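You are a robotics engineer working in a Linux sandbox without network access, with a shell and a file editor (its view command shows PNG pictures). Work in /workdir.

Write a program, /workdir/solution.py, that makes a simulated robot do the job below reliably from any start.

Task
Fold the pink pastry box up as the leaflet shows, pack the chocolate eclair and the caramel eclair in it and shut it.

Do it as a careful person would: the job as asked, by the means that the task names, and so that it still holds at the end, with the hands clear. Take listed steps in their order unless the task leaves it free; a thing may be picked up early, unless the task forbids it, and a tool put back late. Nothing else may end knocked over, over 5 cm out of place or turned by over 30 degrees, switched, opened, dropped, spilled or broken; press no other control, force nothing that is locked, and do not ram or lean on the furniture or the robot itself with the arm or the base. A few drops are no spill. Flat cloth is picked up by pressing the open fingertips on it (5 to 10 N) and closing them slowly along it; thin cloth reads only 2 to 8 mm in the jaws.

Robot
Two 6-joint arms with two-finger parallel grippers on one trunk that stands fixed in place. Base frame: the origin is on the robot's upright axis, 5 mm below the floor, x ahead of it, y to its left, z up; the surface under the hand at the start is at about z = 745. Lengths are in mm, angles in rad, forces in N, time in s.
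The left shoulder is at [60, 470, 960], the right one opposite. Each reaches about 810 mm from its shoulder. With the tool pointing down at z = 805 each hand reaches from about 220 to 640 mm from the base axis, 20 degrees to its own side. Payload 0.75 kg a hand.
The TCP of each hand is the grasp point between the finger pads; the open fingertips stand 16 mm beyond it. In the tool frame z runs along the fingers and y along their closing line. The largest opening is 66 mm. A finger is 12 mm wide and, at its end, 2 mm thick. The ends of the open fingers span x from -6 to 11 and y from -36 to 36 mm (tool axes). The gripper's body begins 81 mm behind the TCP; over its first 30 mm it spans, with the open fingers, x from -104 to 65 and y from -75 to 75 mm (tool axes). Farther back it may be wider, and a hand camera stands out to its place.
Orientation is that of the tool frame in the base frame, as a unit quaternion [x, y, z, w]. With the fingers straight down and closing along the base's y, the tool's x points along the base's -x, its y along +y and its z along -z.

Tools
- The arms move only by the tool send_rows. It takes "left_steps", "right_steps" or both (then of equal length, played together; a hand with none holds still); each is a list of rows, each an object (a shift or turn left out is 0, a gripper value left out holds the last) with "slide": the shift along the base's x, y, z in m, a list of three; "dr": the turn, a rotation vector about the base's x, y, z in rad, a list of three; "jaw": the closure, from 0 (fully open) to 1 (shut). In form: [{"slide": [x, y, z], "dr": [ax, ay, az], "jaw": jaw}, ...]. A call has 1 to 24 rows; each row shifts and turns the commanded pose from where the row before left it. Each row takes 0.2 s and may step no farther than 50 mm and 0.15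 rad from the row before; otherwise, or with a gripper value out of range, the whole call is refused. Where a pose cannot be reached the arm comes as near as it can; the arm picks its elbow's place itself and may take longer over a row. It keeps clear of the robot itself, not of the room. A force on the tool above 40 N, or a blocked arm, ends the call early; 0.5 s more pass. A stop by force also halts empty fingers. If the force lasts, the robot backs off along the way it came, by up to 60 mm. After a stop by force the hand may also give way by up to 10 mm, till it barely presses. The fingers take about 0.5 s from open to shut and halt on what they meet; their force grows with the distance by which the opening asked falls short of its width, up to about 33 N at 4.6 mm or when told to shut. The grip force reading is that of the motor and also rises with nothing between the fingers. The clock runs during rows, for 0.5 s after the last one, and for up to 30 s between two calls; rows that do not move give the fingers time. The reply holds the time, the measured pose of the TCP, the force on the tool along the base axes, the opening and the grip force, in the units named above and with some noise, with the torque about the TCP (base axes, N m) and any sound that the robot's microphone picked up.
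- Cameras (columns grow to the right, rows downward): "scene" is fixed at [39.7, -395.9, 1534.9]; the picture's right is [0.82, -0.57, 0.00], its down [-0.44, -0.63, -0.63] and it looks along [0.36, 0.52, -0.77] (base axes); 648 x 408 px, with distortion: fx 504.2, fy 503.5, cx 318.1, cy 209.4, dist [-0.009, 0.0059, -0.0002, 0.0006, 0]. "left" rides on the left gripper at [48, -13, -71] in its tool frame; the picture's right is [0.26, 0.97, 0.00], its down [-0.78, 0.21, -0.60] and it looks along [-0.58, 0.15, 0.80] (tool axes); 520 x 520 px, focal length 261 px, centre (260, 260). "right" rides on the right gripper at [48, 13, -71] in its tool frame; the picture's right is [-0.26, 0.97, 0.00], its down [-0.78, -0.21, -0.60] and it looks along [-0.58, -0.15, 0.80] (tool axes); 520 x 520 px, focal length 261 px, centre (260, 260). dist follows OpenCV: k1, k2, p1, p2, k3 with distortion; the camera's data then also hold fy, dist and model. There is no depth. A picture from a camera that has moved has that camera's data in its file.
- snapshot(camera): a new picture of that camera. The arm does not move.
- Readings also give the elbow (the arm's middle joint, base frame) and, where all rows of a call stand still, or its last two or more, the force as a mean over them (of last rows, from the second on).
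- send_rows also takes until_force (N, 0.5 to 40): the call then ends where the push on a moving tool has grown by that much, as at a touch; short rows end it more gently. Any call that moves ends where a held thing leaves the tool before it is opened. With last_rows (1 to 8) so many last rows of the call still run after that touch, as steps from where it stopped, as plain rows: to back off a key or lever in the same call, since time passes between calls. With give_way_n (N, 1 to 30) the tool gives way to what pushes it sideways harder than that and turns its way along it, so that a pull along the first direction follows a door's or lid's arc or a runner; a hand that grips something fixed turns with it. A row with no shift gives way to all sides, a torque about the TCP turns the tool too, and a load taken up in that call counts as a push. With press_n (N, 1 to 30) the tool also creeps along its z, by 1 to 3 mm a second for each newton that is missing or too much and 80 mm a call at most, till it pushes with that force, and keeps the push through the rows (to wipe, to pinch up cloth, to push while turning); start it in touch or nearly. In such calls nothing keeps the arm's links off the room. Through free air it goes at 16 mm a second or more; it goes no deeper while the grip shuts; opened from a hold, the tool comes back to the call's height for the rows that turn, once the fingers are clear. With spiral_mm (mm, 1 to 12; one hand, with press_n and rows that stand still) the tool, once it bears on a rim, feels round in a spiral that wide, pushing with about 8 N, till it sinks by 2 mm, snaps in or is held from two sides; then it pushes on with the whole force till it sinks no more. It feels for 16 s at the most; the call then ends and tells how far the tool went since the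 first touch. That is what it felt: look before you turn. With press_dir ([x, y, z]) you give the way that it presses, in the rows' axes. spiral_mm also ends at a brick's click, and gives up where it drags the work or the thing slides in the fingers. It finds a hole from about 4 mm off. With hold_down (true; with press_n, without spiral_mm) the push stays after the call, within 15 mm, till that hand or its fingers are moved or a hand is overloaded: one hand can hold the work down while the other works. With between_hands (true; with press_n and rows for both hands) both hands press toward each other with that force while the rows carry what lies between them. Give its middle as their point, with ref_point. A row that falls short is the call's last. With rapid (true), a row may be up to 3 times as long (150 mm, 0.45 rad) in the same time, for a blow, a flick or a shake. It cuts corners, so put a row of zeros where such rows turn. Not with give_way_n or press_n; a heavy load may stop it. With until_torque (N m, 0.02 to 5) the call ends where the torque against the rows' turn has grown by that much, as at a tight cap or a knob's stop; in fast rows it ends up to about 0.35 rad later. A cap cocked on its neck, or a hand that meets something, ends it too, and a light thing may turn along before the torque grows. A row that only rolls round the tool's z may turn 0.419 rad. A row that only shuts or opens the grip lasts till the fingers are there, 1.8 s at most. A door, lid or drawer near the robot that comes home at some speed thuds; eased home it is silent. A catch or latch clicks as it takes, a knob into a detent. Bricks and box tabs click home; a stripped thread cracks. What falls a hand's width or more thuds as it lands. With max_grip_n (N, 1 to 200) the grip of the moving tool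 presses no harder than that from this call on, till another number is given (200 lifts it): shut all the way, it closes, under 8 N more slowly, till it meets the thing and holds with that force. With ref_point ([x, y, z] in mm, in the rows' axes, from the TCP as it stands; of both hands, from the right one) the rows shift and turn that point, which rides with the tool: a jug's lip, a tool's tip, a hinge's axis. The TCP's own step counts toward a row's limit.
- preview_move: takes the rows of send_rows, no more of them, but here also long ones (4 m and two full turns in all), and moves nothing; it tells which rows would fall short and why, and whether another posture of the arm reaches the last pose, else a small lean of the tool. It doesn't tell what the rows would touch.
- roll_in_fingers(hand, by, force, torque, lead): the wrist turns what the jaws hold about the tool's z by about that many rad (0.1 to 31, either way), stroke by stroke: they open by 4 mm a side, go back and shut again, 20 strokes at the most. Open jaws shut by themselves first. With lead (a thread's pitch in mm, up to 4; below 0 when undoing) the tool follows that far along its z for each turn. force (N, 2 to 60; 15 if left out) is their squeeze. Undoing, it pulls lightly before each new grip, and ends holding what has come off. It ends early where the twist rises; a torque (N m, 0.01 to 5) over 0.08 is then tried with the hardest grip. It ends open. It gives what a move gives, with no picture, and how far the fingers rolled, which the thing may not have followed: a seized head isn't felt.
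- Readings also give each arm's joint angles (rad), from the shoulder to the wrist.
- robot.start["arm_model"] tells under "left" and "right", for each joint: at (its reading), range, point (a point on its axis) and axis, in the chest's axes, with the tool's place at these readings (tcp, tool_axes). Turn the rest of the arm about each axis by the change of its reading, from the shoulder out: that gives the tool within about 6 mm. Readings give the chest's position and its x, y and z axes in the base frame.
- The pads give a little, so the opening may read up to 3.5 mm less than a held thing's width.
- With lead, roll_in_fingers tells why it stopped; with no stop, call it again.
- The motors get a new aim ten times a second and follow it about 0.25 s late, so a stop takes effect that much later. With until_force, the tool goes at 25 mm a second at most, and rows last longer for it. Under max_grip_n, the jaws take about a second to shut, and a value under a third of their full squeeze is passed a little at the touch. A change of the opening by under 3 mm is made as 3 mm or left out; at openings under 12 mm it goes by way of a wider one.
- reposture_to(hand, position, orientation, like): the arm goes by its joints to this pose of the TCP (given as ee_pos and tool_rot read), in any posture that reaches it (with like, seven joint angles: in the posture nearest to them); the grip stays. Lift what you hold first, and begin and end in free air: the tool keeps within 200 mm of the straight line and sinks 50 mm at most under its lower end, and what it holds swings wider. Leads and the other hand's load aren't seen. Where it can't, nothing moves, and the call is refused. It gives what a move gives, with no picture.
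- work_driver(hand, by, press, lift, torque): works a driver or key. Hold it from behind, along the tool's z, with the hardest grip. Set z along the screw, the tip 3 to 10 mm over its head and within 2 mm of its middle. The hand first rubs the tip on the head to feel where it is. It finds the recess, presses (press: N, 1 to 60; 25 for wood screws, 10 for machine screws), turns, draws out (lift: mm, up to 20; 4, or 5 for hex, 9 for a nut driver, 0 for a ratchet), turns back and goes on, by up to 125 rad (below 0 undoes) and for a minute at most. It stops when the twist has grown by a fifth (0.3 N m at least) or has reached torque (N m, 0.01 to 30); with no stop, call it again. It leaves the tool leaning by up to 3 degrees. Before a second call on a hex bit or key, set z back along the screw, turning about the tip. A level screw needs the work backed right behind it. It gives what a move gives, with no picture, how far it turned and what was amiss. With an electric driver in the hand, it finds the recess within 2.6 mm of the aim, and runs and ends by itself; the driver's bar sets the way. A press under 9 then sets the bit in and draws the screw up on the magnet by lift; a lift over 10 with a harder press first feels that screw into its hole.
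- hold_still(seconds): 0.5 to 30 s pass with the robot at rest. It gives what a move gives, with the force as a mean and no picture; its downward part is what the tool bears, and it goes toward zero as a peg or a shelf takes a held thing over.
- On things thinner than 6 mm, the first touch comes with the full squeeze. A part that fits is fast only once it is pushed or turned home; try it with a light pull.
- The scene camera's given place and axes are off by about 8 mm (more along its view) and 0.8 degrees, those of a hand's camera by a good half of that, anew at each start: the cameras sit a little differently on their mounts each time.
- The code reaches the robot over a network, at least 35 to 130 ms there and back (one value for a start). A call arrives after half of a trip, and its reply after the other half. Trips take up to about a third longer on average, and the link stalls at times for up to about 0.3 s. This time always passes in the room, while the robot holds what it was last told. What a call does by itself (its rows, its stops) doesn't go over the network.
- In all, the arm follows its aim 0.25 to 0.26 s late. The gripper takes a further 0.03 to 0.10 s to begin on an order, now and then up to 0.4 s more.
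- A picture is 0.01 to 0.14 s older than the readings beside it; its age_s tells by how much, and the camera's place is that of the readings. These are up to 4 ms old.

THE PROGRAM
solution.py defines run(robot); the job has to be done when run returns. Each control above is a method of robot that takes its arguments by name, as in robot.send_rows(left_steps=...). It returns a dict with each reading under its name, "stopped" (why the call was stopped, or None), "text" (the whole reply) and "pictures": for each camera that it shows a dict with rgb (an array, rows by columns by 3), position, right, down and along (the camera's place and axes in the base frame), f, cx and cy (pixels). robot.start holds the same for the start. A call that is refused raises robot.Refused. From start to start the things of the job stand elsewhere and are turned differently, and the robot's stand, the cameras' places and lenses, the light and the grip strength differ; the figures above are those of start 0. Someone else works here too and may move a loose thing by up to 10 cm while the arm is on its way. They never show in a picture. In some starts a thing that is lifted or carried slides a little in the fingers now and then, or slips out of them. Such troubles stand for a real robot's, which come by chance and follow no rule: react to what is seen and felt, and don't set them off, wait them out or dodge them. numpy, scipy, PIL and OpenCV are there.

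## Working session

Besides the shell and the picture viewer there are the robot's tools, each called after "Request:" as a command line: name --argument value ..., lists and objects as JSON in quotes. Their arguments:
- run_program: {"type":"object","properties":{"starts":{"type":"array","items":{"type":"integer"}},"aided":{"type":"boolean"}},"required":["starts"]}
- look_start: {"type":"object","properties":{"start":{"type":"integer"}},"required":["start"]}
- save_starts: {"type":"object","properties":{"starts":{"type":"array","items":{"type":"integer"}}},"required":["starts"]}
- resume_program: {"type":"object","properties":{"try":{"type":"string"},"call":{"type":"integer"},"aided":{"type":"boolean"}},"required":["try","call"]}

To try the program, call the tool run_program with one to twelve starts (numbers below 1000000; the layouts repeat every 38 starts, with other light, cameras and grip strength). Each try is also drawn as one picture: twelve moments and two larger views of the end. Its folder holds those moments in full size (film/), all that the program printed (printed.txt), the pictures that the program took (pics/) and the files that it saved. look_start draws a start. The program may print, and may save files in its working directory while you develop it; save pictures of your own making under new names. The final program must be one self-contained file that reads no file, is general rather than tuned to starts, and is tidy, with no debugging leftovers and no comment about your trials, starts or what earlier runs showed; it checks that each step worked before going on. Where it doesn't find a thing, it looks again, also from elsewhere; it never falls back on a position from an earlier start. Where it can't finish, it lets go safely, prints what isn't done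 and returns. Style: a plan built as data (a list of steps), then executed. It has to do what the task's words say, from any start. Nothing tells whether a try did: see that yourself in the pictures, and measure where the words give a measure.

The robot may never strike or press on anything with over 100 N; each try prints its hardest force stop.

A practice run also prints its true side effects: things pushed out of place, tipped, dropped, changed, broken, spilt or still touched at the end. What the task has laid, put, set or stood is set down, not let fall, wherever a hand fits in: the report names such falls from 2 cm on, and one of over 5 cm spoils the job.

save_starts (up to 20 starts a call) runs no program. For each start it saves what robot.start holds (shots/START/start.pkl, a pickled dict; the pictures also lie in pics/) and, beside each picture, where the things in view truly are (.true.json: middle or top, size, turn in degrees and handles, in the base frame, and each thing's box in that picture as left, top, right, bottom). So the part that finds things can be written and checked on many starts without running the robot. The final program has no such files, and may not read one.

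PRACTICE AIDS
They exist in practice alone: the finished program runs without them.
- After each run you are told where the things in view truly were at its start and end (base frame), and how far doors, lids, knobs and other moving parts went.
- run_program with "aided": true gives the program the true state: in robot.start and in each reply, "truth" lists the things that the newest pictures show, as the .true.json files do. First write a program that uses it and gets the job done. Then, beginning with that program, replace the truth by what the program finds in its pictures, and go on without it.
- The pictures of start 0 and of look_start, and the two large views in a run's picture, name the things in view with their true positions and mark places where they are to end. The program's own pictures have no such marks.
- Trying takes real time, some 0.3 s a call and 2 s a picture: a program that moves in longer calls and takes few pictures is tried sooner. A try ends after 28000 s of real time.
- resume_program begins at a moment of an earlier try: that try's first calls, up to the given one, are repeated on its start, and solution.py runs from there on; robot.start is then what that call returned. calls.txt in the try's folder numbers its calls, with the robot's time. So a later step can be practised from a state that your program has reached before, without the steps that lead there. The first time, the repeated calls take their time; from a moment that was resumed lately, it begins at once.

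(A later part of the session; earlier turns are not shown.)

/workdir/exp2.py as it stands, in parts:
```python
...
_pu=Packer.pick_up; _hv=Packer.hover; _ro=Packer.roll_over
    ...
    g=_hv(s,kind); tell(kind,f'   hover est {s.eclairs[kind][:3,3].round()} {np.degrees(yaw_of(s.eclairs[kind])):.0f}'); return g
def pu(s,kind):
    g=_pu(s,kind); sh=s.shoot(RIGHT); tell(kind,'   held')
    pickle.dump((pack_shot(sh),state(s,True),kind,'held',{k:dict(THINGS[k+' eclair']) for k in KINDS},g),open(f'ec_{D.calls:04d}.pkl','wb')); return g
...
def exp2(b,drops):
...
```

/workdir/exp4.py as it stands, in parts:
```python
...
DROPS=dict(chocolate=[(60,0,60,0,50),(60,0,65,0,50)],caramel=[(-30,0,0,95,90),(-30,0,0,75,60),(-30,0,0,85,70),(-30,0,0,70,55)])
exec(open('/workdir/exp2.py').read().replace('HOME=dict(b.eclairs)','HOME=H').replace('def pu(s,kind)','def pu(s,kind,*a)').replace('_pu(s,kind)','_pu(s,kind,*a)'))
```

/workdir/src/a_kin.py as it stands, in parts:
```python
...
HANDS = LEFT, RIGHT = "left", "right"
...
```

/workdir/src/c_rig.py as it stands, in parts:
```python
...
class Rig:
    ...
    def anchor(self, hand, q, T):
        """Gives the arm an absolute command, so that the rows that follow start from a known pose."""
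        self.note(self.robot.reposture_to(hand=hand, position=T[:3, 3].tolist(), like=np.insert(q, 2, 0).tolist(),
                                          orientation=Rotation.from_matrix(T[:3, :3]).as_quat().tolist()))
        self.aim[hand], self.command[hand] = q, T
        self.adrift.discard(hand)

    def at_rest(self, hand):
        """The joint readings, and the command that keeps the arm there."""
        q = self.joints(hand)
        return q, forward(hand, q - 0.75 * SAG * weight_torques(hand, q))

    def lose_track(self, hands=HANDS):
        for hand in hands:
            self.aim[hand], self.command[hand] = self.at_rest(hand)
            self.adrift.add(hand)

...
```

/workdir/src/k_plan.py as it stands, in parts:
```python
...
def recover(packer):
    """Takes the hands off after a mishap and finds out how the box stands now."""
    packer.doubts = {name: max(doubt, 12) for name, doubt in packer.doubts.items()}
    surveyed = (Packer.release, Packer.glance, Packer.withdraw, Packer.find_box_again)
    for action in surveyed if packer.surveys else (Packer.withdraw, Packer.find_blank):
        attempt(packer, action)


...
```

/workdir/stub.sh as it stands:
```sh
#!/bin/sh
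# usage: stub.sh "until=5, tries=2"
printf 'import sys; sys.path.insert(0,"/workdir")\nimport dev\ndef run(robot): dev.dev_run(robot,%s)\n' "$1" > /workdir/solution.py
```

Request:
resume_program --try "077_start139" --call 395 --aided true

```text
start 139: the program ran to its end; ended at 1209 s after 316 calls; force stops 0; side effects: none; picture: runs/081_start139/film.png
truly, at the start (base frame, mm): pink pastry box middle [376.0, 84.0, 748.0], turned -96.0 degrees; chocolate eclair middle [536.0, -244.0, 763.0], turned -114.0 degrees; pink pastry box inside top [380.0, 84.0, 750.0], turned -96.0 degrees; caramel eclair middle [465.0, -216.0, 763.0], turned -110.0 degrees; pink pastry box right inner wall middle [357.0, -86.0, 748.0], turned to -0.0 degrees (shut 90.0, open 0.0); pink pastry box right wall top middle [360.0, -57.0, 748.0], turned to -0.0 degrees (shut 90.0, open 0.0); white eclair tray middle [500.0, -230.0, 751.0], turned 158.0 degrees; pink pastry box right outer wall middle [364.0, -26.0, 748.0], turned to -0.0 degrees (shut 90.0, open 0.0); pink pastry box right back ear middle [442.0, -26.0, 748.0], turned to 0.0 degrees (shut 90.0, open 0.0); pink pastry box front wall middle [297.0, 93.0, 748.0], turned to 0.0 degrees (shut 90.0, open 0.0); pink pastry box right front ear middle [288.0, -9.0, 748.0], turned to -0.0 degrees (shut 90.0, open 0.0); pink pastry box right lid wing middle [522.0, -24.0, 748.0], turned to 0.0 degrees (shut 90.0, open 0.0); pink pastry box left front ear middle [309.0, 194.0, 748.0], turned to -0.0 degrees (shut 90.0, open 0.0); pink pastry box left outer wall middle [388.0, 195.0, 748.0], turned to -0.0 degrees (shut 90.0, open 0.0); pink pastry box back wall middle [454.0, 76.0, 748.0], turned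 to -0.0 degrees (shut 90.0, open 0.0); pink pastry box left wall top middle [391.0, 225.0, 748.0], turned to -0.0 degrees (shut 90.0, open 0.0)
truly, at the end (base frame, mm): pink pastry box middle [391.0, 91.0, 748.0], turned -89.0 degrees; chocolate eclair middle [424.0, 94.0, 762.0], turned -86.0 degrees; pink pastry box inside top [395.0, 91.0, 750.0], turned -89.0 degrees; caramel eclair middle [383.0, 84.0, 762.0], turned 89.0 degrees; pink pastry box lid middle [466.0, 92.0, 848.0], turned to -26.2 degrees (shut 90.0, open 0.0); pink pastry box front wall middle [339.0, 91.0, 775.0], turned to 89.2 degrees (shut 90.0, open 0.0); pink pastry box right wall top middle [392.0, 11.0, 803.0], turned to 90.3 degrees (shut 90.0, open 0.0); pink pastry box left wall top middle [390.0, 171.0, 803.0], turned to 89.4 degrees (shut 90.0, open 0.0); pink pastry box back wall middle [443.0, 92.0, 776.0], turned to 89.1 degrees (shut 90.0, open 0.0); pink pastry box right inner wall middle [391.0, 15.0, 776.0], turned to 88.9 degrees (shut 90.0, open 0.0); pink pastry box left inner wall middle [390.0, 168.0, 776.0], turned to 89.9 degrees (shut 90.0, open 0.0); pink pastry box right outer wall middle [392.0, 8.0, 776.0], turned to 89.5 degrees (shut 90.0, open 0.0); pink pastry box left outer wall middle [390.0, 175.0, 776.0], turned to 89.5 degrees (shut 90.0, open 0.0); pink pastry box left front ear middle [360.0, 171.0, 775.0], turned to 89.4 degrees (shut 90.0, open 0.0); pink pastry box left back ear middle [419.0, 172.0, 775.0], turned to 89.4 degrees (shut 90.0, open 0.0); pink pastry box right lid wing middle [467.0, 0.0, 848.0], turned to 1.2 degrees (shut 90.0, open 0.0)
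truly, parts that move: pink pastry box right inner wall turns from 90 (shut) to 0 (open) degrees: -0 at the start, -0 to 88.9 on the way, 88.9 at the end; pink pastry box right wall top turns from 90 (shut) to 0 (open) degrees: -0 at the start, -0 to 90.3 on the way, 90.3 at the end; pink pastry box right outer wall turns from 90 (shut) to 0 (open) degrees: -0 at the start, -0 to 89.5 on the way, 89.5 at the end; pink pastry box right back ear turns from 90 (shut) to 0 (open) degrees: 0 at the start, 0 to 0 on the way, 0 at the end; pink pastry box front wall turns from 90 (shut) to 0 (open) degrees: 0 at the start, 0 to 90.1 on the way, 89.2 at the end; pink pastry box right front ear turns from 90 (shut) to 0 (open) degrees: -0 at the start, -0 to -0 on the way, -0 at the end; pink pastry box right lid wing turns from 90 (shut) to 0 (open) degrees: 0 at the start, 0 to 1.3 on the way, 1.2 at the end; pink pastry box left front ear turns from 90 (shut) to 0 (open) degrees: -0 at the start, -0 to 89.4 on the way, 89.4 at the end
```

```bash
cd /workdir && cat old/src_070/*.py > solution.py; cat runs/081_start139/out.txt | grep -v "look#\|lies" | cut -c1-200 | sed 's/\.0//g; s/chocolate/ch/; s/ \[[0-9]*, [0-9]*\] gap/ gap/; s/#.[0-9]*$//; s/est.*tilt//; s/held.*tilt/held/'
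```

```text
resumed (np.float64(266.6), '/workdir/runs/063_start82/step_17.json')
hover  166 gap 65.7 
held 166 gap 30.4 
rolled -1 True
hover  159 gap 66 
held 158 gap 31 
rolled -1 True
hover  124 gap 65.7 
held 144 gap 23.2 
rolled -1 True
hover  0 gap 66 
held 0 gap 29.1 
DROP ch 60 0 60 0 50
hover  167 gap 66 
held 166 gap 30.1 
rolled -1 True
hover  168 gap 66 
held 150 gap 22.3 
rolled -1 True
hover  0 gap 66 
held 1 gap 28.8 
DROP ch 60 0 65 0 50
hover  165 gap 65.7 
held 166 gap 28.8 
rolled -1 True
hover  167 gap 65.7 
held 151 gap 23.2 
rolled -1 True
hover  0 gap 66 
held 0 gap 30.1 
PACKED ch [423, 93, 762] -90 tilt 0 gap 66 
hover  0 gap 66 
held 0 gap 30.7 
DROP caramel -30 0 0 95 90
#549 stand_by:109 travel:71 travel:263 heard : thud
hover  7 gap 65.7 
held 7 gap 29.8 
DROP caramel -30 0 0 75 60
hover  0 gap 66 
held 0 gap 29.8 
DROP caramel -30 0 0 85 70
hover  175 gap 66 
held 175 gap 30.1 
rolled -1 True
hover  175 gap 65.7 
held 146 gap 21.4 
rolled -1 True
hover  0 gap 66 
held 1 gap 30.1 
DROP caramel -30 0 0 70 55
hover  0 gap 66 
held 1 gap 30.1 
PACKED caramel [383, 84, 762] 89 tilt 0 gap 66 
== 15 pack the ch eclair call 665 t1207 at [394 88]-90
```

```bash
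cd /workdir && cat > exp5.py <<'E'
b.packed={}; b.fallen={'chocolate'}; b.rig.reply=b.robot.start; b.rig.lose_track(); b.rig.opening[RIGHT]=0
for h in HANDS: b.rig.anchor(h,*b.rig.at_rest(h))
recover(b)
DROPS=dict(chocolate=[],caramel=[])
exec(open('/workdir/exp2.py').read().replace('def pu(s,kind)','def pu(s,kind,*a)').replace('_pu(s,kind)','_pu(s,kind,*a)'))
E
./stub.sh "until=99,tries=3,skip=(16,),ck='/workdir/runs/071_start231/step_16.json',pre=\"exec(open('/workdir/exp5.py').read(),{**globals(),'b':b})\""
```

```text
(no output)
```

Request:
resume_program --try "070_start231" --call 368 --aided true

```text
start 231: the program ran to its end; ended at 1458 s after 460 calls; force stops 0; side effects: none; picture: runs/082_start231/film.png
truly, at the start (base frame, mm): pink pastry box middle [273.0, 233.0, 751.0], turned -72.0 degrees; chocolate eclair middle [525.0, -82.0, 766.0], turned -160.0 degrees; pink pastry box inside top [277.0, 234.0, 753.0], turned -72.0 degrees; caramel eclair middle [496.0, -12.0, 766.0], turned -156.0 degrees; pink pastry box left lid wing middle [395.0, 368.0, 751.0], turned to 0.0 degrees (shut 90.0, open 0.0); pink pastry box lid middle [422.0, 281.0, 751.0], turned to -0.0 degrees (shut 90.0, open 0.0); pink pastry box tuck flap middle [492.0, 303.0, 751.0], turned to -0.0 degrees (shut 90.0, open 0.0); pink pastry box left back ear middle [316.0, 354.0, 751.0], turned to 0.0 degrees (shut 90.0, open 0.0); pink pastry box back wall middle [349.0, 257.0, 751.0], turned to -0.0 degrees (shut 90.0, open 0.0); pink pastry box right inner wall middle [326.0, 69.0, 751.0], turned to -0.0 degrees (shut 90.0, open 0.0); pink pastry box right lid wing middle [451.0, 193.0, 751.0], turned to 0.0 degrees (shut 90.0, open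 0.0); pink pastry box right wall top middle [317.0, 98.0, 751.0], turned to -0.0 degrees (shut 90.0, open 0.0); pink pastry box left outer wall middle [239.0, 338.0, 751.0], turned to -0.0 degrees (shut 90.0, open 0.0); pink pastry box left wall top middle [230.0, 368.0, 751.0], turned to -0.0 degrees (shut 90.0, open 0.0); pink pastry box right front ear middle [231.0, 112.0, 751.0], turned to -0.0 degrees (shut 90.0, open 0.0); pink pastry box right back ear middle [379.0, 159.0, 751.0], turned to 0.0 degrees (shut 90.0, open 0.0)
truly, at the end (base frame, mm): chocolate eclair middle [365.0, -234.0, 762.0], turned -155.0 degrees; pink pastry box left wall top middle [381.0, 207.0, 806.0], turned to 90.8 degrees (shut 90.0, open 0.0); pink pastry box left outer wall middle [382.0, 211.0, 779.0], turned to 89.5 degrees (shut 90.0, open 0.0); pink pastry box left lid wing middle [382.0, 198.0, 784.0], turned to 94.4 degrees (shut 90.0, open 0.0); pink pastry box left inner wall middle [381.0, 204.0, 779.0], turned to 88.5 degrees (shut 90.0, open 0.0); pink pastry box lid middle [381.0, 127.0, 804.0], turned to 91.5 degrees (shut 90.0, open 0.0); pink pastry box front wall middle [328.0, 128.0, 778.0], turned to 89.3 degrees (shut 90.0, open 0.0); pink pastry box tuck flap middle [331.0, 128.0, 778.0], turned to 88.0 degrees (shut 90.0, open 0.0); pink pastry box back wall middle [431.0, 126.0, 779.0], turned to 91.1 degrees (shut 90.0, open 0.0); pink pastry box right wall top middle [379.0, 47.0, 806.0], turned to 89.9 degrees (shut 90.0, open 0.0); pink pastry box right inner wall middle [379.0, 51.0, 780.0], turned to 89.4 degrees (shut 90.0, open 0.0); pink pastry box right outer wall middle [379.0, 44.0, 779.0], turned to 89.5 degrees (shut 90.0, open 0.0); white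 eclair tray middle [498.0, -49.0, 754.0], turned 112.0 degrees; leaflet middle [736.0, 295.0, 882.0], turned -76.0 degrees
truly, parts that move: pink pastry box left lid wing turns from 90 (shut) to 0 (open) degrees: 0 at the start, 0 to 172 on the way, 94.4 at the end; pink pastry box lid turns from 90 (shut) to 0 (open) degrees: -0 at the start, -22.3 to 91.5 on the way, 91.5 at the end; pink pastry box tuck flap turns from 90 (shut) to 0 (open) degrees: -0 at the start, -0.2 to 113.9 on the way, 88 at the end; pink pastry box left back ear turns from 90 (shut) to 0 (open) degrees: 0 at the start, 0 to 89.4 on the way, 89.4 at the end; pink pastry box back wall turns from 90 (shut) to 0 (open) degrees: -0 at the start, -0 to 91.4 on the way, 91.1 at the end; pink pastry box right inner wall turns from 90 (shut) to 0 (open) degrees: -0 at the start, -0 to 89.4 on the way, 89.4 at the end; pink pastry box right lid wing turns from 90 (shut) to 0 (open) degrees: 0 at the start, 0 to 172 on the way, 93.8 at the end; pink pastry box right wall top turns from 90 (shut) to 0 (open) degrees: -0 at the start, -0 to 90.5 on the way, 89.9 at the end
```

```bash
cd /workdir && cat old/src_070/*.py > solution.py; cat runs/082_start231/out.txt | grep -v "look#\|lies" | cut -c1-200 | sed 's/\.0//g; s/chocolate/ch/; s/#.[0-9]*$//'
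```

```text
resumed (np.float64(298.3999999999998), '/workdir/runs/067_start200/step_16.json')
FAIL the ch eclair cannot be made out
FAIL the ch eclair cannot be made out
FAIL the ch eclair cannot be made out
hover est [500 -171 766] -158 caramel [495, -170, 766] -156 tilt 0 [754, 779] gap 65.9 
FAIL the caramel eclair is not in the fingers
hover est [496 -170 766] -153 caramel [490, -170, 766] -154 tilt 0 [754, 779] gap 65.9 
#614 pack:189 carry_over:168 pick_up_upright:151 pick_up:115 stopped : stopped in row 4 (right hand): the held thing left the tool; the commanded pose is now the measured one
FAIL the caramel eclair is not in the fingers
hover est [500 -242 766] -123 caramel [487, -172, 766] -152 tilt 0 [754, 779] gap 65.9 
held caramel [487, -172, 766] -152 tilt 0 [754, 779] gap 29.4 
rolled -1 True
hover est [347 -170 766] -121 caramel [487, -172, 766] -152 tilt 0 [754, 779] gap 65.9 
held caramel [487, -172, 766] -152 tilt 0 [754, 779] gap 23.6 
rolled -1 True
hover est [494 -172 766] -152 caramel [487, -172, 766] -152 tilt 0 [754, 779] gap 65.5 
held caramel [491, -172, 809] -153 tilt 1 [796, 822] gap 30.4 
PACKED caramel [316, -1, 765] -89 tilt 0 [753, 778] gap 65.9 
== 17 fold the lid's left wing call 703 t1124 at [331 -1]-89
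== 18 fold the lid's right wing call 731 t1184 at [351 -3]-89
== 19 set the right wing square call 755 t1234 at [354 -9]-88
== 20 fold the tuck flap call 772 t1262 at [378 -3]-90
== 21 lower the lid call 789 t1296 at [379 -1]-91
== 22 press the lid shut call 823 t1370 at [385 -9]-91
== 23 put the tray back call 833 t1391 at [385 -8]-91
== 24 take the hands away call 857 t1452 at [385 127]-90
DONE t1458 rw=94 flap=88 lid=92 rt=90 ro=90 ri=89 rfe=89 B=91 lw=94 F=89 lt=91 lbe=89 lo=90 rbe=89 li=88 lfe=89
```

```bash
cd /workdir && ls && ls runs | tail -20 && ls runs/082_start231 | head -80 && cat runs/082_start231/out.txt | tail -60
```

```text
__pycache__
a0.txt
a1.txt
arr.py
arr2.py
cal.pkl
calls.py
dev.py
dev0.py
dry.py
ed.py
exp1.py
exp2.py
exp2.sh
exp4.py
exp5.py
f1.txt
f2.txt
fake.py
feas.py
film.py
fing.pkl
fing.py
flat.pkl
flat.py
flat2.py
g1.pkl
g3.pkl
gl.py
gl2.py
hook.py
ideal.py
ids.pkl
jq.py
last.sh
lay.py
lg.sh
mc.py
mkcal.py
mont.py
old
ov.py
pics
prims.py
rect.py
res.sh
runs
shots
solution.py
src
start0
stub.sh
sub2.py
sumr.sh
sweep.py
t1.py
t2.py
t3.py
t4.py
top.py
trayset.pkl
trayset.py
trk.py
v
wrapfmt.py
070_start235
070_start236
070_start237
070_start238
070_start239
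071_start132
071_start139
071_start208
071_start231
072_start231
073_start139
074_start139
075_start139
076_start139
077_start139
078_start139
079_start139
080_start139
081_start139
082_start231
calls.txt
ec_0649.pkl
ec_0666.pkl
ec_0686.pkl
film
film.png
glance_0410.pkl
glance_0415.pkl
glance_0418.pkl
glance_0423.pkl
glance_0463.pkl
glance_0468.pkl
glance_0471.pkl
glance_0476.pkl
glance_0516.pkl
glance_0521.pkl
glance_0524.pkl
glance_0529.pkl
glance_0569.pkl
glance_0574.pkl
glance_0591.pkl
glance_0596.pkl
glance_0599.pkl
glance_0604.pkl
glance_0623.pkl
glance_0630.pkl
glance_0633.pkl
glance_0638.pkl
glance_0691.pkl
glance_0701.pkl
glance_0714.pkl
glance_0725.pkl
glance_0738.pkl
glance_0749.pkl
glance_0763.pkl
glance_0771.pkl
glance_0777.pkl
glance_0788.pkl
glance_0797.pkl
glance_0807.pkl
glance_0822.pkl
glance_0832.pkl
glance_0843.pkl
glance_0849.pkl
log.txt
out.txt
pics
printed.txt
shot_0408.pkl
shot_0409.pkl
shot_0410.pkl
shot_0413.pkl
shot_0414.pkl
shot_0415.pkl
shot_0416.pkl
shot_0417.pkl
shot_0418.pkl
shot_0419.pkl
shot_0421.pkl
shot_0422.pkl
shot_0423.pkl
shot_0424.pkl
shot_0426.pkl
shot_0427.pkl
shot_0429.pkl
shot_0431.pkl
shot_0432.pkl
shot_0434.pkl
shot_0436.pkl
shot_0437.pkl
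shot_0439.pkl
shot_0441.pkl
shot_0442.pkl
shot_0444.pkl
shot_0446.pkl
shot_0447.pkl
shot_0449.pkl
shot_0451.pkl
shot_0452.pkl
shot_0454.pkl
FAIL the chocolate eclair cannot be made out
look#463 recover:49 2s sh0.87 n370 moved[1 1]1 err[3 9]2 rw=7/1
look#468 recover:49 find_box_again:193 0s sh0.79 n410 moved[-2 1]-2 err[1 11]0
look#471 pack:188 lies_in_box:32 look:200 0s sh0.79 n410 moved[0 -0]-0 err[2 11]0
look#476 pack:188 lies_in_box:32 look:206 0s sh0.81 n302 moved[0 -2]1 err[2 9]1
FAIL the chocolate eclair cannot be made out
look#516 recover:49 2s sh0.83 n362 moved[1 0]1 err[3 9]2 rw=6/1
look#521 recover:49 find_box_again:193 0s sh0.79 n404 moved[-2 2]-1 err[1 11]0
look#524 pack:188 lies_in_box:32 look:200 0s sh0.78 n403 moved[0 -0]-0 err[1 11]0
look#529 pack:188 lies_in_box:32 look:206 0s sh0.78 n292 moved[-0 -2]0 err[1 9]1
FAIL the chocolate eclair cannot be made out
look#569 recover:49 2s sh0.86 n367 moved[2 -0]1 err[4 9]2 rw=6/1
look#574 recover:49 find_box_again:193 0s sh0.79 n403 moved[-2 2]-2 err[1 11]0
hover est [500 -171 766] -158 caramel [495.0, -170.0, 766.0] -156.0 tilt 0 [754.0, 779.0] gap 65.9 # 578
FAIL the caramel eclair is not in the fingers
look#591 recover:49 2s sh0.82 n287 moved[2 -0]1 err[3 11]1 rw=6/1
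look#596 recover:49 find_box_again:193 0s sh0.78 n403 moved[-1 -0]-1 err[2 11]0
look#599 pack:188 lies_in_box:32 look:200 0s sh0.80 n413 moved[-0 0]-0 err[1 11]0
look#604 pack:188 lies_in_box:32 look:206 0s sh0.78 n285 moved[-0 -2]0 err[1 9]1
hover est [496 -170 766] -153 caramel [490.0, -170.0, 766.0] -154.0 tilt 0 [754.0, 779.0] gap 65.9 # 610
#614 pack:189 carry_over:168 pick_up_upright:151 pick_up:115 stopped : stopped in row 4 (right hand): the held thing left the tool; the commanded pose is now the measured one
FAIL the caramel eclair is not in the fingers
look#623 recover:49 2s sh0.82 n288 moved[1 2]0 err[3 11]1 rw=5/1
look#630 recover:49 find_box_again:193 0s sh0.79 n405 moved[-2 -0]-1 err[1 11]0
look#633 pack:188 lies_in_box:32 look:200 0s sh0.78 n397 moved[-0 -0]0 err[1 11]0 lw=7/3
look#638 pack:188 lies_in_box:32 look:206 0s sh0.80 n289 moved[1 -2]0 err[2 9]1
hover est [500 -242 766] -123 caramel [487.0, -172.0, 766.0] -152.0 tilt 0 [754.0, 779.0] gap 65.9 # 644
held caramel [487.0, -172.0, 766.0] -152.0 tilt 0 [754.0, 779.0] gap 29.4 # 649
rolled -1.0 True
hover est [347 -170 766] -121 caramel [487.0, -172.0, 766.0] -152.0 tilt 0 [754.0, 779.0] gap 65.9 # 660
held caramel [487.0, -172.0, 766.0] -152.0 tilt 0 [754.0, 779.0] gap 23.6 # 666
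rolled -1.0 True
hover est [494 -172 766] -152 caramel [487.0, -172.0, 766.0] -152.0 tilt 0 [754.0, 779.0] gap 65.5 # 681
held caramel [491.0, -172.0, 809.0] -153.0 tilt 1 [796.0, 822.0] gap 30.4 # 686
look#691 pack:189 carry_over:172 1s sh0.58 n110 moved[1 1]1 err[3 10]2 rw=5/1
look#701 pack:190 lies_in_box:32 look:200 1s sh0.63 n153 moved[-1 -3]-1 err[2 7]1
PACKED caramel [316.0, -1.0, 765.0] -89.0 tilt 0 [753.0, 778.0] gap 65.9 # 702
== 17 fold the lid's left wing call 703 t1124 at [331 -1]-89
look#714 fold_wing:338 present_lid:334 look:206 0s sh0.81 n211 moved[2 -3]0 err[2 6]0
look#725 fold_wing:340 twist:324 look:206 0s sh0.85 n211 moved[1 1]0 err[2 7]1
== 18 fold the lid's right wing call 731 t1184 at [351 -3]-89
look#738 fold_wing:338 present_lid:334 look:206 0s sh0.90 n273 moved[5 4]1 err[1 8]0
look#749 fold_wing:340 twist:324 look:206 0s sh0.91 n271 moved[1 -0]1 err[1 7]-0
== 19 set the right wing square call 755 t1234 at [354 -9]-88
look#763 square_wing:357 present_lid:334 look:206 2s sh0.83 n232 moved[3 -4]2 err[1 6]-0
look#771 square_wing:359 look:206 0s sh0.81 n228 moved[-0 0]0 err[1 6]-0
== 20 fold the tuck flap call 772 t1262 at [378 -3]-90
look#777 fold_flap:363 present_lid:334 look:206 0s sh0.83 n233 moved[-0 0]0 err[1 6]-0
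look#788 fold_flap:364 twist:324 look:206 0s sh0.86 n254 moved[-2 1]-1 err[1 6]-0
== 21 lower the lid call 789 t1296 at [379 -1]-91
look#797 swing_lid:419 hand_over_lid:394 11s sh0.62 n247 moved[3 6]0 err[1 7]0
look#807 swing_lid:419 hand_over_lid:397 1s sh0.66 n261 moved[1 0]-0 err[2 6]0
look#822 swing_lid:435 look:200 2s sh0.85 n227 moved[4 -1]0 err[0 6]0
== 22 press the lid shut call 823 t1370 at [385 -9]-91
look#832 press_lid:448 look:206 2s sh0.80 n263 moved[-1 -0]0 err[2 5]0
== 23 put the tray back call 833 t1391 at [385 -8]-91
look#843 return_tray:123 clear_way:140 look:206 1s sh0.74 n308 moved[4 -1]0 err[0 5]1 lw=90/94
look#849 return_tray:123 clear_way:140 look:206 1s sh0.73 n294 moved[2 -1]0 err[-48 4]1 lw=90/94
== 24 take the hands away call 857 t1452 at [385 127]-90
DONE t1458 rw=94 flap=88 lid=92 rt=90 ro=90 ri=89 rfe=89 B=91 lw=94 F=89 lt=91 lbe=89 lo=90 rbe=89 li=88 lfe=89
```

```bash
cd /workdir && cat src/j_pack.py
```

```text
# ---------------------------------------------------------------- packing

GENTLE = 4
WIND_UP, TIP_OVER = 42, 52
GRIPS = [pose((0, 0, 9 - ECLAIR[2] / 2), rot_y(np.radians(tilt)) @ axes_from(-UP, (1, 0, 0))) for tilt in (12, 22, 0)]
Berth = namedtuple("Berth", "y lean above")
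Berth.__doc__ = "Where an eclair lies, by how many degrees the hand leans away from the lid, and the height of release."
REAR, FORE = Berth(25, 20, 5), Berth(-13, 0, 4)
ON_FLOOR = (CARD + ECLAIR[2] / 2) * UP


def leant(degrees):
    return pose(R=rot((np.radians(degrees), 0, 0)))


class Packer(Folder):
    """Takes the eclairs from the tray to the box."""

    def __init__(self, robot):
        super().__init__(robot)
        self.picked_at = None

    def laid(self, kind):
        """The pose in the box at which an eclair is let go: the first one at the rear, the second one beside it."""
        y, lean, above = REAR if kind == KINDS[0] or any(T[1, 3] < 0 for T in self.packed.values()) else FORE
        return pose(ON_FLOOR + (0, y, above)) @ leant(lean)

    def lies_in_box(self, kind):
        for anew in (False, True):
            self.look(RIGHT, LEFT, spread=8, anew=anew)
            masked = [(ECLAIR_SOLID, self.place @ T) for other, T in self.packed.items() if other in self.fallen]
            view = self.develop(self.shoot(RIGHT), masked)
            found = find_eclair(view, kind, self.place @ pose(ON_FLOOR), 36, kind in self.fallen)
            if found is not None and apart(found, self.place) < 60:
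                self.packed[kind] = inv(self.place) @ found
                return True
        return False

    def choose_grip(self, kind, place, room=15):
        """The fingertips' pose round an eclair and the same in the eclair's frame, with the box at a place; or None."""
        box = box_points(place, self.angles)
        either_way = [slid(self.eclairs[kind], 0, 0, turn) for turn in (0, np.pi)]
        for T in sorted(either_way, key=lambda T: T[:3, 0] @ (T[:3, 3] - shoulder(RIGHT))):
            for grip in GRIPS:
                picks = [pose(up * UP) @ T @ grip for up in (0, 35, 70)]
                lays = [place @ self.laid(kind) @ pose(up * UP) @ grip for up in (0, 70)]
                if (all(self.can_reach(RIGHT, P, OPEN) for P in picks + lays)
                        and all(distance_to(hand_parts(RIGHT, P, OPEN), box).min() > room for P in picks)):
                    return picks[0], grip
        return None

    def place_box_for(self, kind):
        """Has the box stand where the hand gets round the eclair and into the box; best where that holds for both."""
        shifts = sorted(block(range(-20, 61, 20), range(-20, 141, 20)), key=np.linalg.norm)
        places = [slid(self.places["wings"], x, y, 0) for x, y in shifts]
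        places = [T for T in places if apart(T, self.place) > 22 and self.misfit(STAGES["wings"], T) < 8]
        for kinds, room in ((list(self.eclairs), 25), ([kind], 25), ([kind], 16)):
            for place in [self.place] + places:
                if all(self.choose_grip(k, place, room) for k in kinds):
                    return self.bring(place)
        raise Failure(f"the {kind} eclair is out of reach")

    def seek(self, kind):
        """Finds an eclair that has gone astray, if need be after sliding the box aside, which may hide it."""
        try:
            return self.locate_eclair(kind)
        except Failure:
            self.bring(slid(self.places["wings"], 0, min(self.place[1, 3] + 70, 160), 0))
            return self.locate_eclair(kind)

    def hover(self, kind):
        """Brings the open hand over an eclair, until a look from there shows it where expected; gives the grip."""
        for _ in range(6):
            if kind not in self.eclairs:
                self.eclairs[kind] = self.seek(kind)
            choice = self.choose_grip(kind, self.place)
            if self.holding[LEFT] or not choice:
                self.place_box_for(kind)
                continue
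            self.travel(RIGHT, pose(60 * UP) @ choice[0], OPEN,
                        [self.place @ self.laid(kind) @ pose(70 * UP) @ choice[1]])
            before, grip = choice[0] @ inv(choice[1]), choice[1]
            found = self.eclairs[kind] = self.spot_eclair(self.shoot(RIGHT), kind, before, 50)
            if found is None:
                del self.eclairs[kind]
            elif apart(found, before) < 8 and found[:3, 0] @ before[:3, 0] > 0.99:
                return grip
        raise Failure(f"the {kind} eclair cannot be made out")

    def check_load(self, kind):
        if not 16 < self.rig.gap(RIGHT) < 42:
            self.rig.loads[RIGHT] = []
            self.fallen.add(kind)
            raise Failure(f"the {kind} eclair is not in the fingers")

    def pick_up(self, kind, lean=(0, 0, 0)):
        """The hand leans by a turn in degrees. Where the other eclair lies close by, a finger goes midway between."""
        grip = self.hover(kind)
        place = self.eclairs[kind] @ leant(lean @ self.eclairs[kind][:3, 0])
        if any(lean):
            self.travel(RIGHT, place @ pose(50 * UP) @ grip, OPEN, [place @ grip])
        del self.eclairs[kind]
        beside = [y for other in self.eclairs.values()
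                  for x, y, _ in apply(inv(place) @ other, block(range(-45, 46, 5), (0,), (0,))) if abs(x) < 20]
        spacing = min(beside + [44 if any(lean) else 56], key=abs)
        if 25 < abs(spacing) < 44:
            place = place @ pose((0, (spacing - 44 * np.sign(spacing)) / 2, 0))
        T = place @ grip
        self.rig.trace({RIGHT: [Key(place @ pose(35 * UP) @ grip, max(abs(spacing), 44)), Key(T)]}, 50)
        self.rig.grip(RIGHT, 0, GENTLE)
        self.rig.wait(0.6)
        self.picked_at, self.rig.loads[RIGHT] = T, [Solid(apply(inv(grip), ECLAIR_SOLID.points))]
        self.rig.trace({RIGHT: [Key(pose(40 * UP) @ T)]})
        self.check_load(kind)
        return grip

    def release_at(self, T, up):
        """Lowers what the right hand holds to a pose, opens a little and leaves by the same way."""
        self.rig.trace({RIGHT: [Key(pose(20 * up) @ T)]}, 50)
        self.rig.trace({RIGHT: [Key(T)]}, 25)
        self.rig.grip(RIGHT, self.rig.gap(RIGHT) + 6, GENTLE)
        self.rig.loads[RIGHT] = []
        self.rig.wait(0.6)
        self.rig.trace({RIGHT: [Key(pose(70 * up) @ T)]}, 50)

    def roll_over(self, kind, grip, side):
        """Sets the held eclair on its edge on a free part of the table, so that it rolls on; false if there is none."""
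        leaning = pose((0, 5 * side, 0)) @ leant(TIP_OVER * side) @ grip
        leaning[2, 3] += 1 - points_of(hand_parts(RIGHT, leaning, 32))[:, 2].min()
        obstacles = self.obstacles(RIGHT)
        places = block(range(-150, 151, 25), range(-175, 176, 25), range(-180, 180, 30))
        for x, y, turn in sorted(places, key=np.linalg.norm):
            spot = pose((400 + x, y - 180, self.height), rot_z(np.radians(turn + 180 + 45 * (1 + side))))
            T, landing = spot @ leaning, spot @ pose(ON_TRAY)
            way = [pose(40 * UP) @ T, T, T @ pose(-70 * UP), landing @ grip, landing @ leant(-WIND_UP * side) @ grip]
            if (self.table.inside(apply(landing, ECLAIR_SOLID.points)).min() > 12
                    and distance_to([(ECLAIR_SOLID, landing)], obstacles).min() > 14
                    and all(distance_to(hand_parts(RIGHT, P, 44), obstacles).min() > 8 for P in way)
                    and all(self.can_reach(RIGHT, P, OPEN) for P in way)):
                self.travel(RIGHT, way[0], 0, way[1:3])
                self.check_load(kind)
                self.release_at(T, -T[:3, 2])
                self.eclairs[kind] = landing
                return True
        return False

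    def pick_up_upright(self, kind):
        """Rolls a fallen eclair one way round until its icing is on top; off its back with a wider swing."""
        grip, axis = self.pick_up(kind), None
        for _ in range(6 if kind in self.fallen else 0):
            held, width = self.rig.tip(RIGHT) @ inv(grip), self.rig.gap(RIGHT)
            side = icing_side(self.view(RIGHT), held, width)
            if not side:
                self.fallen.remove(kind)
            elif axis is not None:
                side = np.sign(axis @ held[:3, 0])
            if not side or not self.roll_over(kind, grip, side):
                break
            axis = side * self.eclairs[kind][:3, 0]
            grip = self.pick_up(kind, -WIND_UP * axis * (width > ECLAIR[2]))
        return grip

    def carry_over(self, kind):
        """Takes an eclair from where it lies to its berth; it goes back if the way there fails."""
        try:
            grip = self.pick_up_upright(kind)
            above = self.laid(kind) @ pose(70 * UP) @ grip
            self.reach(RIGHT, above, 0)
            before = self.place
            self.glance()
            if apart(self.place, before) > 8:
                self.reach(RIGHT, above, 0)
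            self.check_load(kind)
        except Failure:
            if self.rig.loads[RIGHT]:
                self.travel(RIGHT, pose(40 * UP) @ self.picked_at, 0)
                self.release_at(self.picked_at, UP)
            raise
        berth = self.place @ self.laid(kind)
        self.release_at(berth @ grip, berth[:3, 2])
        self.go(RIGHT, Key(pose((0, -15, 100)) @ grip))
        self.rig.grip(RIGHT, OPEN, 200)

    def pack(self, kind):
        """An eclair that has slipped out of the fingers is looked for in the box first."""
        if kind in self.eclairs or not self.lies_in_box(kind):
            self.carry_over(kind)
            if not self.lies_in_box(kind):
                self.fallen.add(kind)
                raise Failure(f"the {kind} eclair does not lie in the box")
```

```bash
cd /workdir && cat src/f_bench.py
```

```text
# ---------------------------------------------------------------- the work bench

CAMERAS = (*HANDS, "scene")
MIDDLE = vec(400, 80, 745)
VANTAGES = (((0, 8, 0, 150), (-35, 35, 60, 110), (-10, 45, 140, 150),
             (10, 35, -80, 110), (10, 25, -140, 80), (60, 15, -40, 170)),
            ((0, 12, -70, 110), (-30, 55, -100, 130), (10, 45, -150, 110),
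             (-40, 30, 10, 90), (10, 40, 80, 90), (-25, 50, 140, 130)))
LOOKOUTS = ((0, 20, -70, 150), (0, 8, 0, 190), (-20, 45, 140, 190))


class Bench:
    """What is known about the table, the box and the robot's own errors, and the looks that keep it up to date."""

    def __init__(self, robot):
        self.robot = robot
        self.rig = Rig(robot)
        self.place = pose(MIDDLE)
        self.angles = dict.fromkeys(NAMES[1:], 0.0)
        self.scene = given_pose(robot.start["pictures"]["scene"])
        self.cameras = HANDS
        self.surveys = []
        self.shots = []
        self.doubts = {}
        self.table = None
        self.tray = None
        self.eclairs = {}
        self.packed = {}
        self.fallen = set()

    @property
    def height(self):
        return self.place[2, 3]

    def shoot(self, camera):
        """A picture with the readings that belong to it."""
        picture = self.robot.snapshot(camera=camera)["pictures"][camera]
        return camera, picture, {hand: (self.rig.joints(hand), self.rig.gap(hand)) for hand in HANDS}

    def camera_pose(self, camera, readings):
        return self.rig.arms[camera].camera(readings[camera][0]) if camera in HANDS else self.scene

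    def box_parts(self):
        return [(PANELS[name].solid, self.place @ T) for name, T in folded(self.angles).items()]

    def develop(self, shot, masked=()):
        camera, picture, readings = shot
        parts = [(STAND, np.eye(4)), *masked]
        for hand, (q, gap) in readings.items():
            T = self.rig.arms[hand].tip(q)
            own = hand_parts(hand, T, gap)
            parts += own[:2] if hand == camera else own + limb_parts(hand, q)
            parts += [(solid, T) for solid in self.rig.loads[hand]]
        return View(picture, self.camera_pose(camera, readings), parts)

    def view(self, camera):
        return self.develop(self.shoot(camera))

    def obstacles(self, hand):
        other = OTHER[hand]
        points = [box_points(self.place, self.angles),
                  points_of(hand_parts(other, self.rig.goal(other), self.rig.gap(other)))]
        points += [apply(T, sheet(ECLAIR, 12) + (0, 0, ECLAIR[2] / 2)) for T in self.eclairs.values()]
        if self.table:
            points += [self.table.fence(self.height), apply(self.tray, sheet(TRAY, 20) + (0, 0, TRAY[2]))]
        return np.vstack(points)

    def travel(self, hand, T, gap=OPEN, later=()):
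        self.rig.travel(hand, self.rig.posture(hand, T, later), gap, self.obstacles(hand), self.height)

    def peer(self, hand, target, turn, tilt, roll, distance):
        """Points a hand's camera at a target between the open fingers, from farther back or above where it has to."""
        heading, arm, obstacles = heading_to(hand, target), self.rig.arms[hand], self.obstacles(hand)
        for back in range(0, 300, 20):
            for lean in (tilt, tilt / 2):
                R = rolled_tool(heading + turn * SIDE[hand], lean, roll * SIDE[hand])
                sight = R @ unit(TIP[:3, 3] - arm.mount[:3, 3] + (20, 0, 0))
                tip = target - distance * sight - back * vec(cos(heading), sin(heading), -0.3)
                T = pose(tip, rot(0.7 * np.cross(sight, unit(target - tip))) @ R)
                if any(q[2] < 2.6 and self.rig.clearance(hand, q, OPEN, obstacles, self.height) > 25
                       for q in arm.postures(T, 0.1)):
                    self.travel(hand, T)
                    return True
        return False

    def sight_blank(self, view, reach, turn):
        """The flat blank as one camera sees it, or None."""
        play = (15, 0.012 if view.T is self.scene else 0.06)
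        sighting = Sighting([view], scan_box([view], self.place, {}, reach, turn), {}, (1e-3, 1e-3, 1e-5), {}, play)
        return sighting if sighting.share() > 0.75 and sighting.matched.sum() > 60 else None

    def find_blank(self):
        for target in MIDDLE + vec((0, 0, 0), (0, 170, 0), (0, -170, 0)):
            for hand in sorted(HANDS, key=lambda hand: self.rig.tip(hand)[1, 3] * SIDE[hand]):
                self.stand_by(hand, target)
            found = [s for s in (self.sight_blank(self.view(camera), 300, np.pi) for camera in CAMERAS) if s]
            if found:
                seen = max(found, key=lambda s: s.matched.sum()).seen_at[0]
                self.place = pose((*seen[:2, 3], self.height), rot_z(yaw_of(seen)))
                return
        raise Failure("the flat box is not to be seen")

    def stand_by(self, hand, target=MIDDLE, aside=250):
        tip = vec(320, 40 + aside * SIDE[hand], 990)
        T = pose(tip, axes_from(target - tip - (0, 0, 500), shoulder(hand) - tip))
        if np.abs(difference(T, self.rig.goal(hand)) * WEIGHTS).max() > 1:
            self.travel(hand, T)

    def survey(self, vantages):
        """Shows the flat blank to both hands' cameras from several sides, and calibrates the arms and cameras by it."""
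        shots = []
        for hand in HANDS:
            own = []
            for vantage in vantages:
                if self.peer(hand, apply(self.place, (0, 45, 0)), *vantage):
                    own.append(self.shoot(hand))
                    shots += [self.shoot("scene")] if len(own) == 1 else []
            self.stand_by(hand)
            shots += own + [self.shoot(camera) for camera in HANDS]
            if not self.surveys:
                self.rig.arms[hand].mount = finger_mount(hand, [picture for _, picture, _ in own])
        shots.append(self.shoot("scene"))
        self.calibrate(self.measure(shots))
        records = self.measure(shots)
        place, agreeing = self.calibrate(records)
        astray = sum(apart(self.camera_pose(hand, readings) @ M, place) > 10
                     for hand, readings, M, _ in records if hand in HANDS)
        if astray > 1 or any(sum(record[0] == hand for record in agreeing) < 4 for hand in HANDS):
            raise Failure("the views of the flat box disagree")
        self.surveys.append((place, agreeing))
        self.shots = shots

    def measure(self, shots):
        """For each shot of the blank: the camera, the readings, the blank's pose in that camera and its weight."""
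        records = []
        for shot in shots:
            view = self.develop(shot)
            sighting = self.sight_blank(view, 60, 0.16)
            if sighting:
                doubt = sighting.covariance[3:, 3:] + np.diag(np.repeat((0.3, 0.0015), 3)**2)
                weight = np.linalg.cholesky(np.linalg.inv(doubt)).T
                records.append((shot[0], shot[2], inv(view.T) @ sighting.seen_at[0], weight))
        return records

    def calibrate(self, records):
        """Fits the joints' offsets, the arms' footing and the blank's places to all surveys so far."""
        surveys = self.surveys + [(self.place, [record for record in records if record[0] in HANDS])]
        limits = np.tile(vec(0.02, 0.008, 0.008, 0.04, 0.025, 0.025, 3, 3, 3, 0.008, 0.008, 0.008), 2)

        def misses(x):
            for arm, own in zip(self.rig.arms.values(), x[:24].reshape(2, 12)):
                arm.offsets, arm.base = own[:6], pose(shoulder(arm.hand)) @ nudge(own[6:]) @ pose(-shoulder(arm.hand))
            out = [x[:24] / limits]
            for (place, seen), shift in zip(surveys, x[25:].reshape(-1, 3)):
                self.place = slid(pose((*place[:2, 3], x[24]), place[:3, :3]), *shift)
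                out += [weight @ difference(inv(self.camera_pose(hand, readings) @ M) @ self.place, np.eye(4))
                        for hand, readings, M, weight in seen]
            return np.concatenate(out)

        start = np.r_[np.zeros(24), self.height, np.zeros(3 * len(surveys))]
        rough = least_squares(misses, start, x_scale="jac")
        fit = least_squares(misses, rough.x, loss="soft_l1", x_scale="jac", max_nfev=25)
        errors = np.linalg.norm(misses(fit.x)[24:].reshape(-1, 6), axis=1)
        for camera, _, M, _ in sorted(records, key=lambda record: np.linalg.det(record[3])):
            if camera == "scene":
                self.scene, self.cameras = self.place @ inv(M), CAMERAS
        return self.place, [record for error, record in zip(errors[::-1], surveys[-1][1][::-1]) if error < 6]

    def expect(self, doubt, angles):
        """Takes note of where creases should have come to rest, give or take so many degrees."""
        self.angles.update(angles)
        self.doubts.update(dict.fromkeys(angles, doubt))

    def settle(self, *names):
        """Takes note of creases that are held at right angles from now on."""
        for name in names:
            self.angles[name] = 90
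            self.doubts.pop(name, None)

    def glance(self, spread=4):
        """Updates the box's place and creases from what the cameras see now; tells whether they saw it well."""
        views = [self.view(camera) for camera in self.cameras]
        seen = Sighting(views, self.place, self.angles, (spread, spread, spread / 100), self.doubts)
        if seen.share() < 0.75:
            elsewhere = scan_box(views, self.place, self.angles, 120, 0.7)
            moved = Sighting(views, elsewhere, self.angles, (6, 6, 0.06), self.doubts)
            seen = max(seen.reconsidered(), moved.reconsidered(), key=Sighting.merit)
        else:
            seen = seen.reconsidered()
        if not seen.trusted():
            return False
        self.place, self.angles = seen.place, seen.angles
        self.doubts = {name: np.hypot(seen.errors[name], 4) for name in self.doubts}
        return True

    def look(self, *hands, spread=4, anew=False):
        """Looks at the box from where the hands are and then, or at once if anew, from the named hands' vantages."""
        if not anew and self.glance(spread):
            return
        for vantage in LOOKOUTS:
            for hand in hands:
                if OTHER[hand] in hands:
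                    self.stand_by(OTHER[hand])
                if self.peer(hand, apply(self.place, (0, 20, 40)), *vantage) and self.glance(spread):
                    return
            self.doubts = {name: max(doubt, 20) for name, doubt in self.doubts.items()}
        raise Failure("the box does not look as it should")

    def look_at_tray(self):
        """Finds the tray and the eclairs on it from above, about where it was last seen."""
        for roll in (0, -60, 60, 0):
            self.peer(RIGHT, self.tray[:3, 3], 0, 10, roll, 230)
            self.shots.append(self.shoot(RIGHT))
            view, before = self.develop(self.shots[-1], self.box_parts()), self.tray
            seen = {kind: find_eclair(view, kind, pose(ON_TRAY) @ before, 130)
                    for kind in KINDS if kind not in self.packed}
            self.eclairs = {kind: T for kind, T in seen.items() if T is not None}
            guesses = [(before, 20), (before, 120)]
            if len(self.eclairs) == 2:
                a, b = (T[:3, 3] - ON_TRAY for T in self.eclairs.values())
                guesses[0] = pose((a + b) / 2, axes_from(UP, a - b)), 20
            found = next((T for T in (find_tray(view, *guess) for guess in guesses) if T is not None), None)
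            if found is not None:
                self.tray = found
                if apart(found, before) < 60:
                    return
        raise Failure("the tray is not to be seen")

    def spot_eclair(self, shot, kind, place, reach):
        """Finds an eclair outside the box. A fallen one may show no icing, so then the other one is masked."""
        masked = self.box_parts()
        view = self.develop(shot, masked)
        found = find_eclair(view, kind, place, reach)
        if kind in self.fallen:
            for other in set(self.eclairs) - {kind}:
                seen = find_eclair(view, other, self.eclairs[other], 24)
                self.eclairs[other] = self.eclairs[other] if seen is None else seen
                masked.append((ECLAIR_SOLID, self.eclairs[other]))
            if found is None:
                found = find_eclair(self.develop(shot, masked), kind, place, reach, any_side_up=True)
        return found

    def locate_eclair(self, kind):
        """Looks for an eclair all over the table."""
        middle = pose(ON_TRAY + (430, -150, self.height))
        for aside in ((0, 0, 0), (-60, -180, 0), (60, 150, 0), (-120, 0, 0), (120, -100, 0)):
            self.peer(RIGHT, middle[:3, 3] + aside, 0, 8, 0, 240)
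            self.shots += [self.shoot(RIGHT), self.shoot("scene")]
            for shot in self.shots[-2:]:
                found = self.spot_eclair(shot, kind, middle, 300)
                if found is not None:
                    return found
        raise Failure(f"the {kind} eclair is not to be seen")

    def map_table(self):
        """Finds the tray under the eclairs, the table's edges and the leaflet."""
        self.tray = self.locate_eclair("caramel") @ pose(-ON_TRAY, rot_z(np.pi / 2))
        self.look_at_tray()
        for target, roll in (((420, -250), -90), ((330, -380), 0), ((480, -380), -90)):
            if self.peer(RIGHT, vec(*target, self.height), 0, 10, roll, 230):
                self.shots.append(self.shoot(RIGHT))
        self.table = Table((self.develop(shot) for shot in self.shots), self.height,
                           [box_points(self.place, {}), apply(self.tray, sheet(TRAY, 8))])
```

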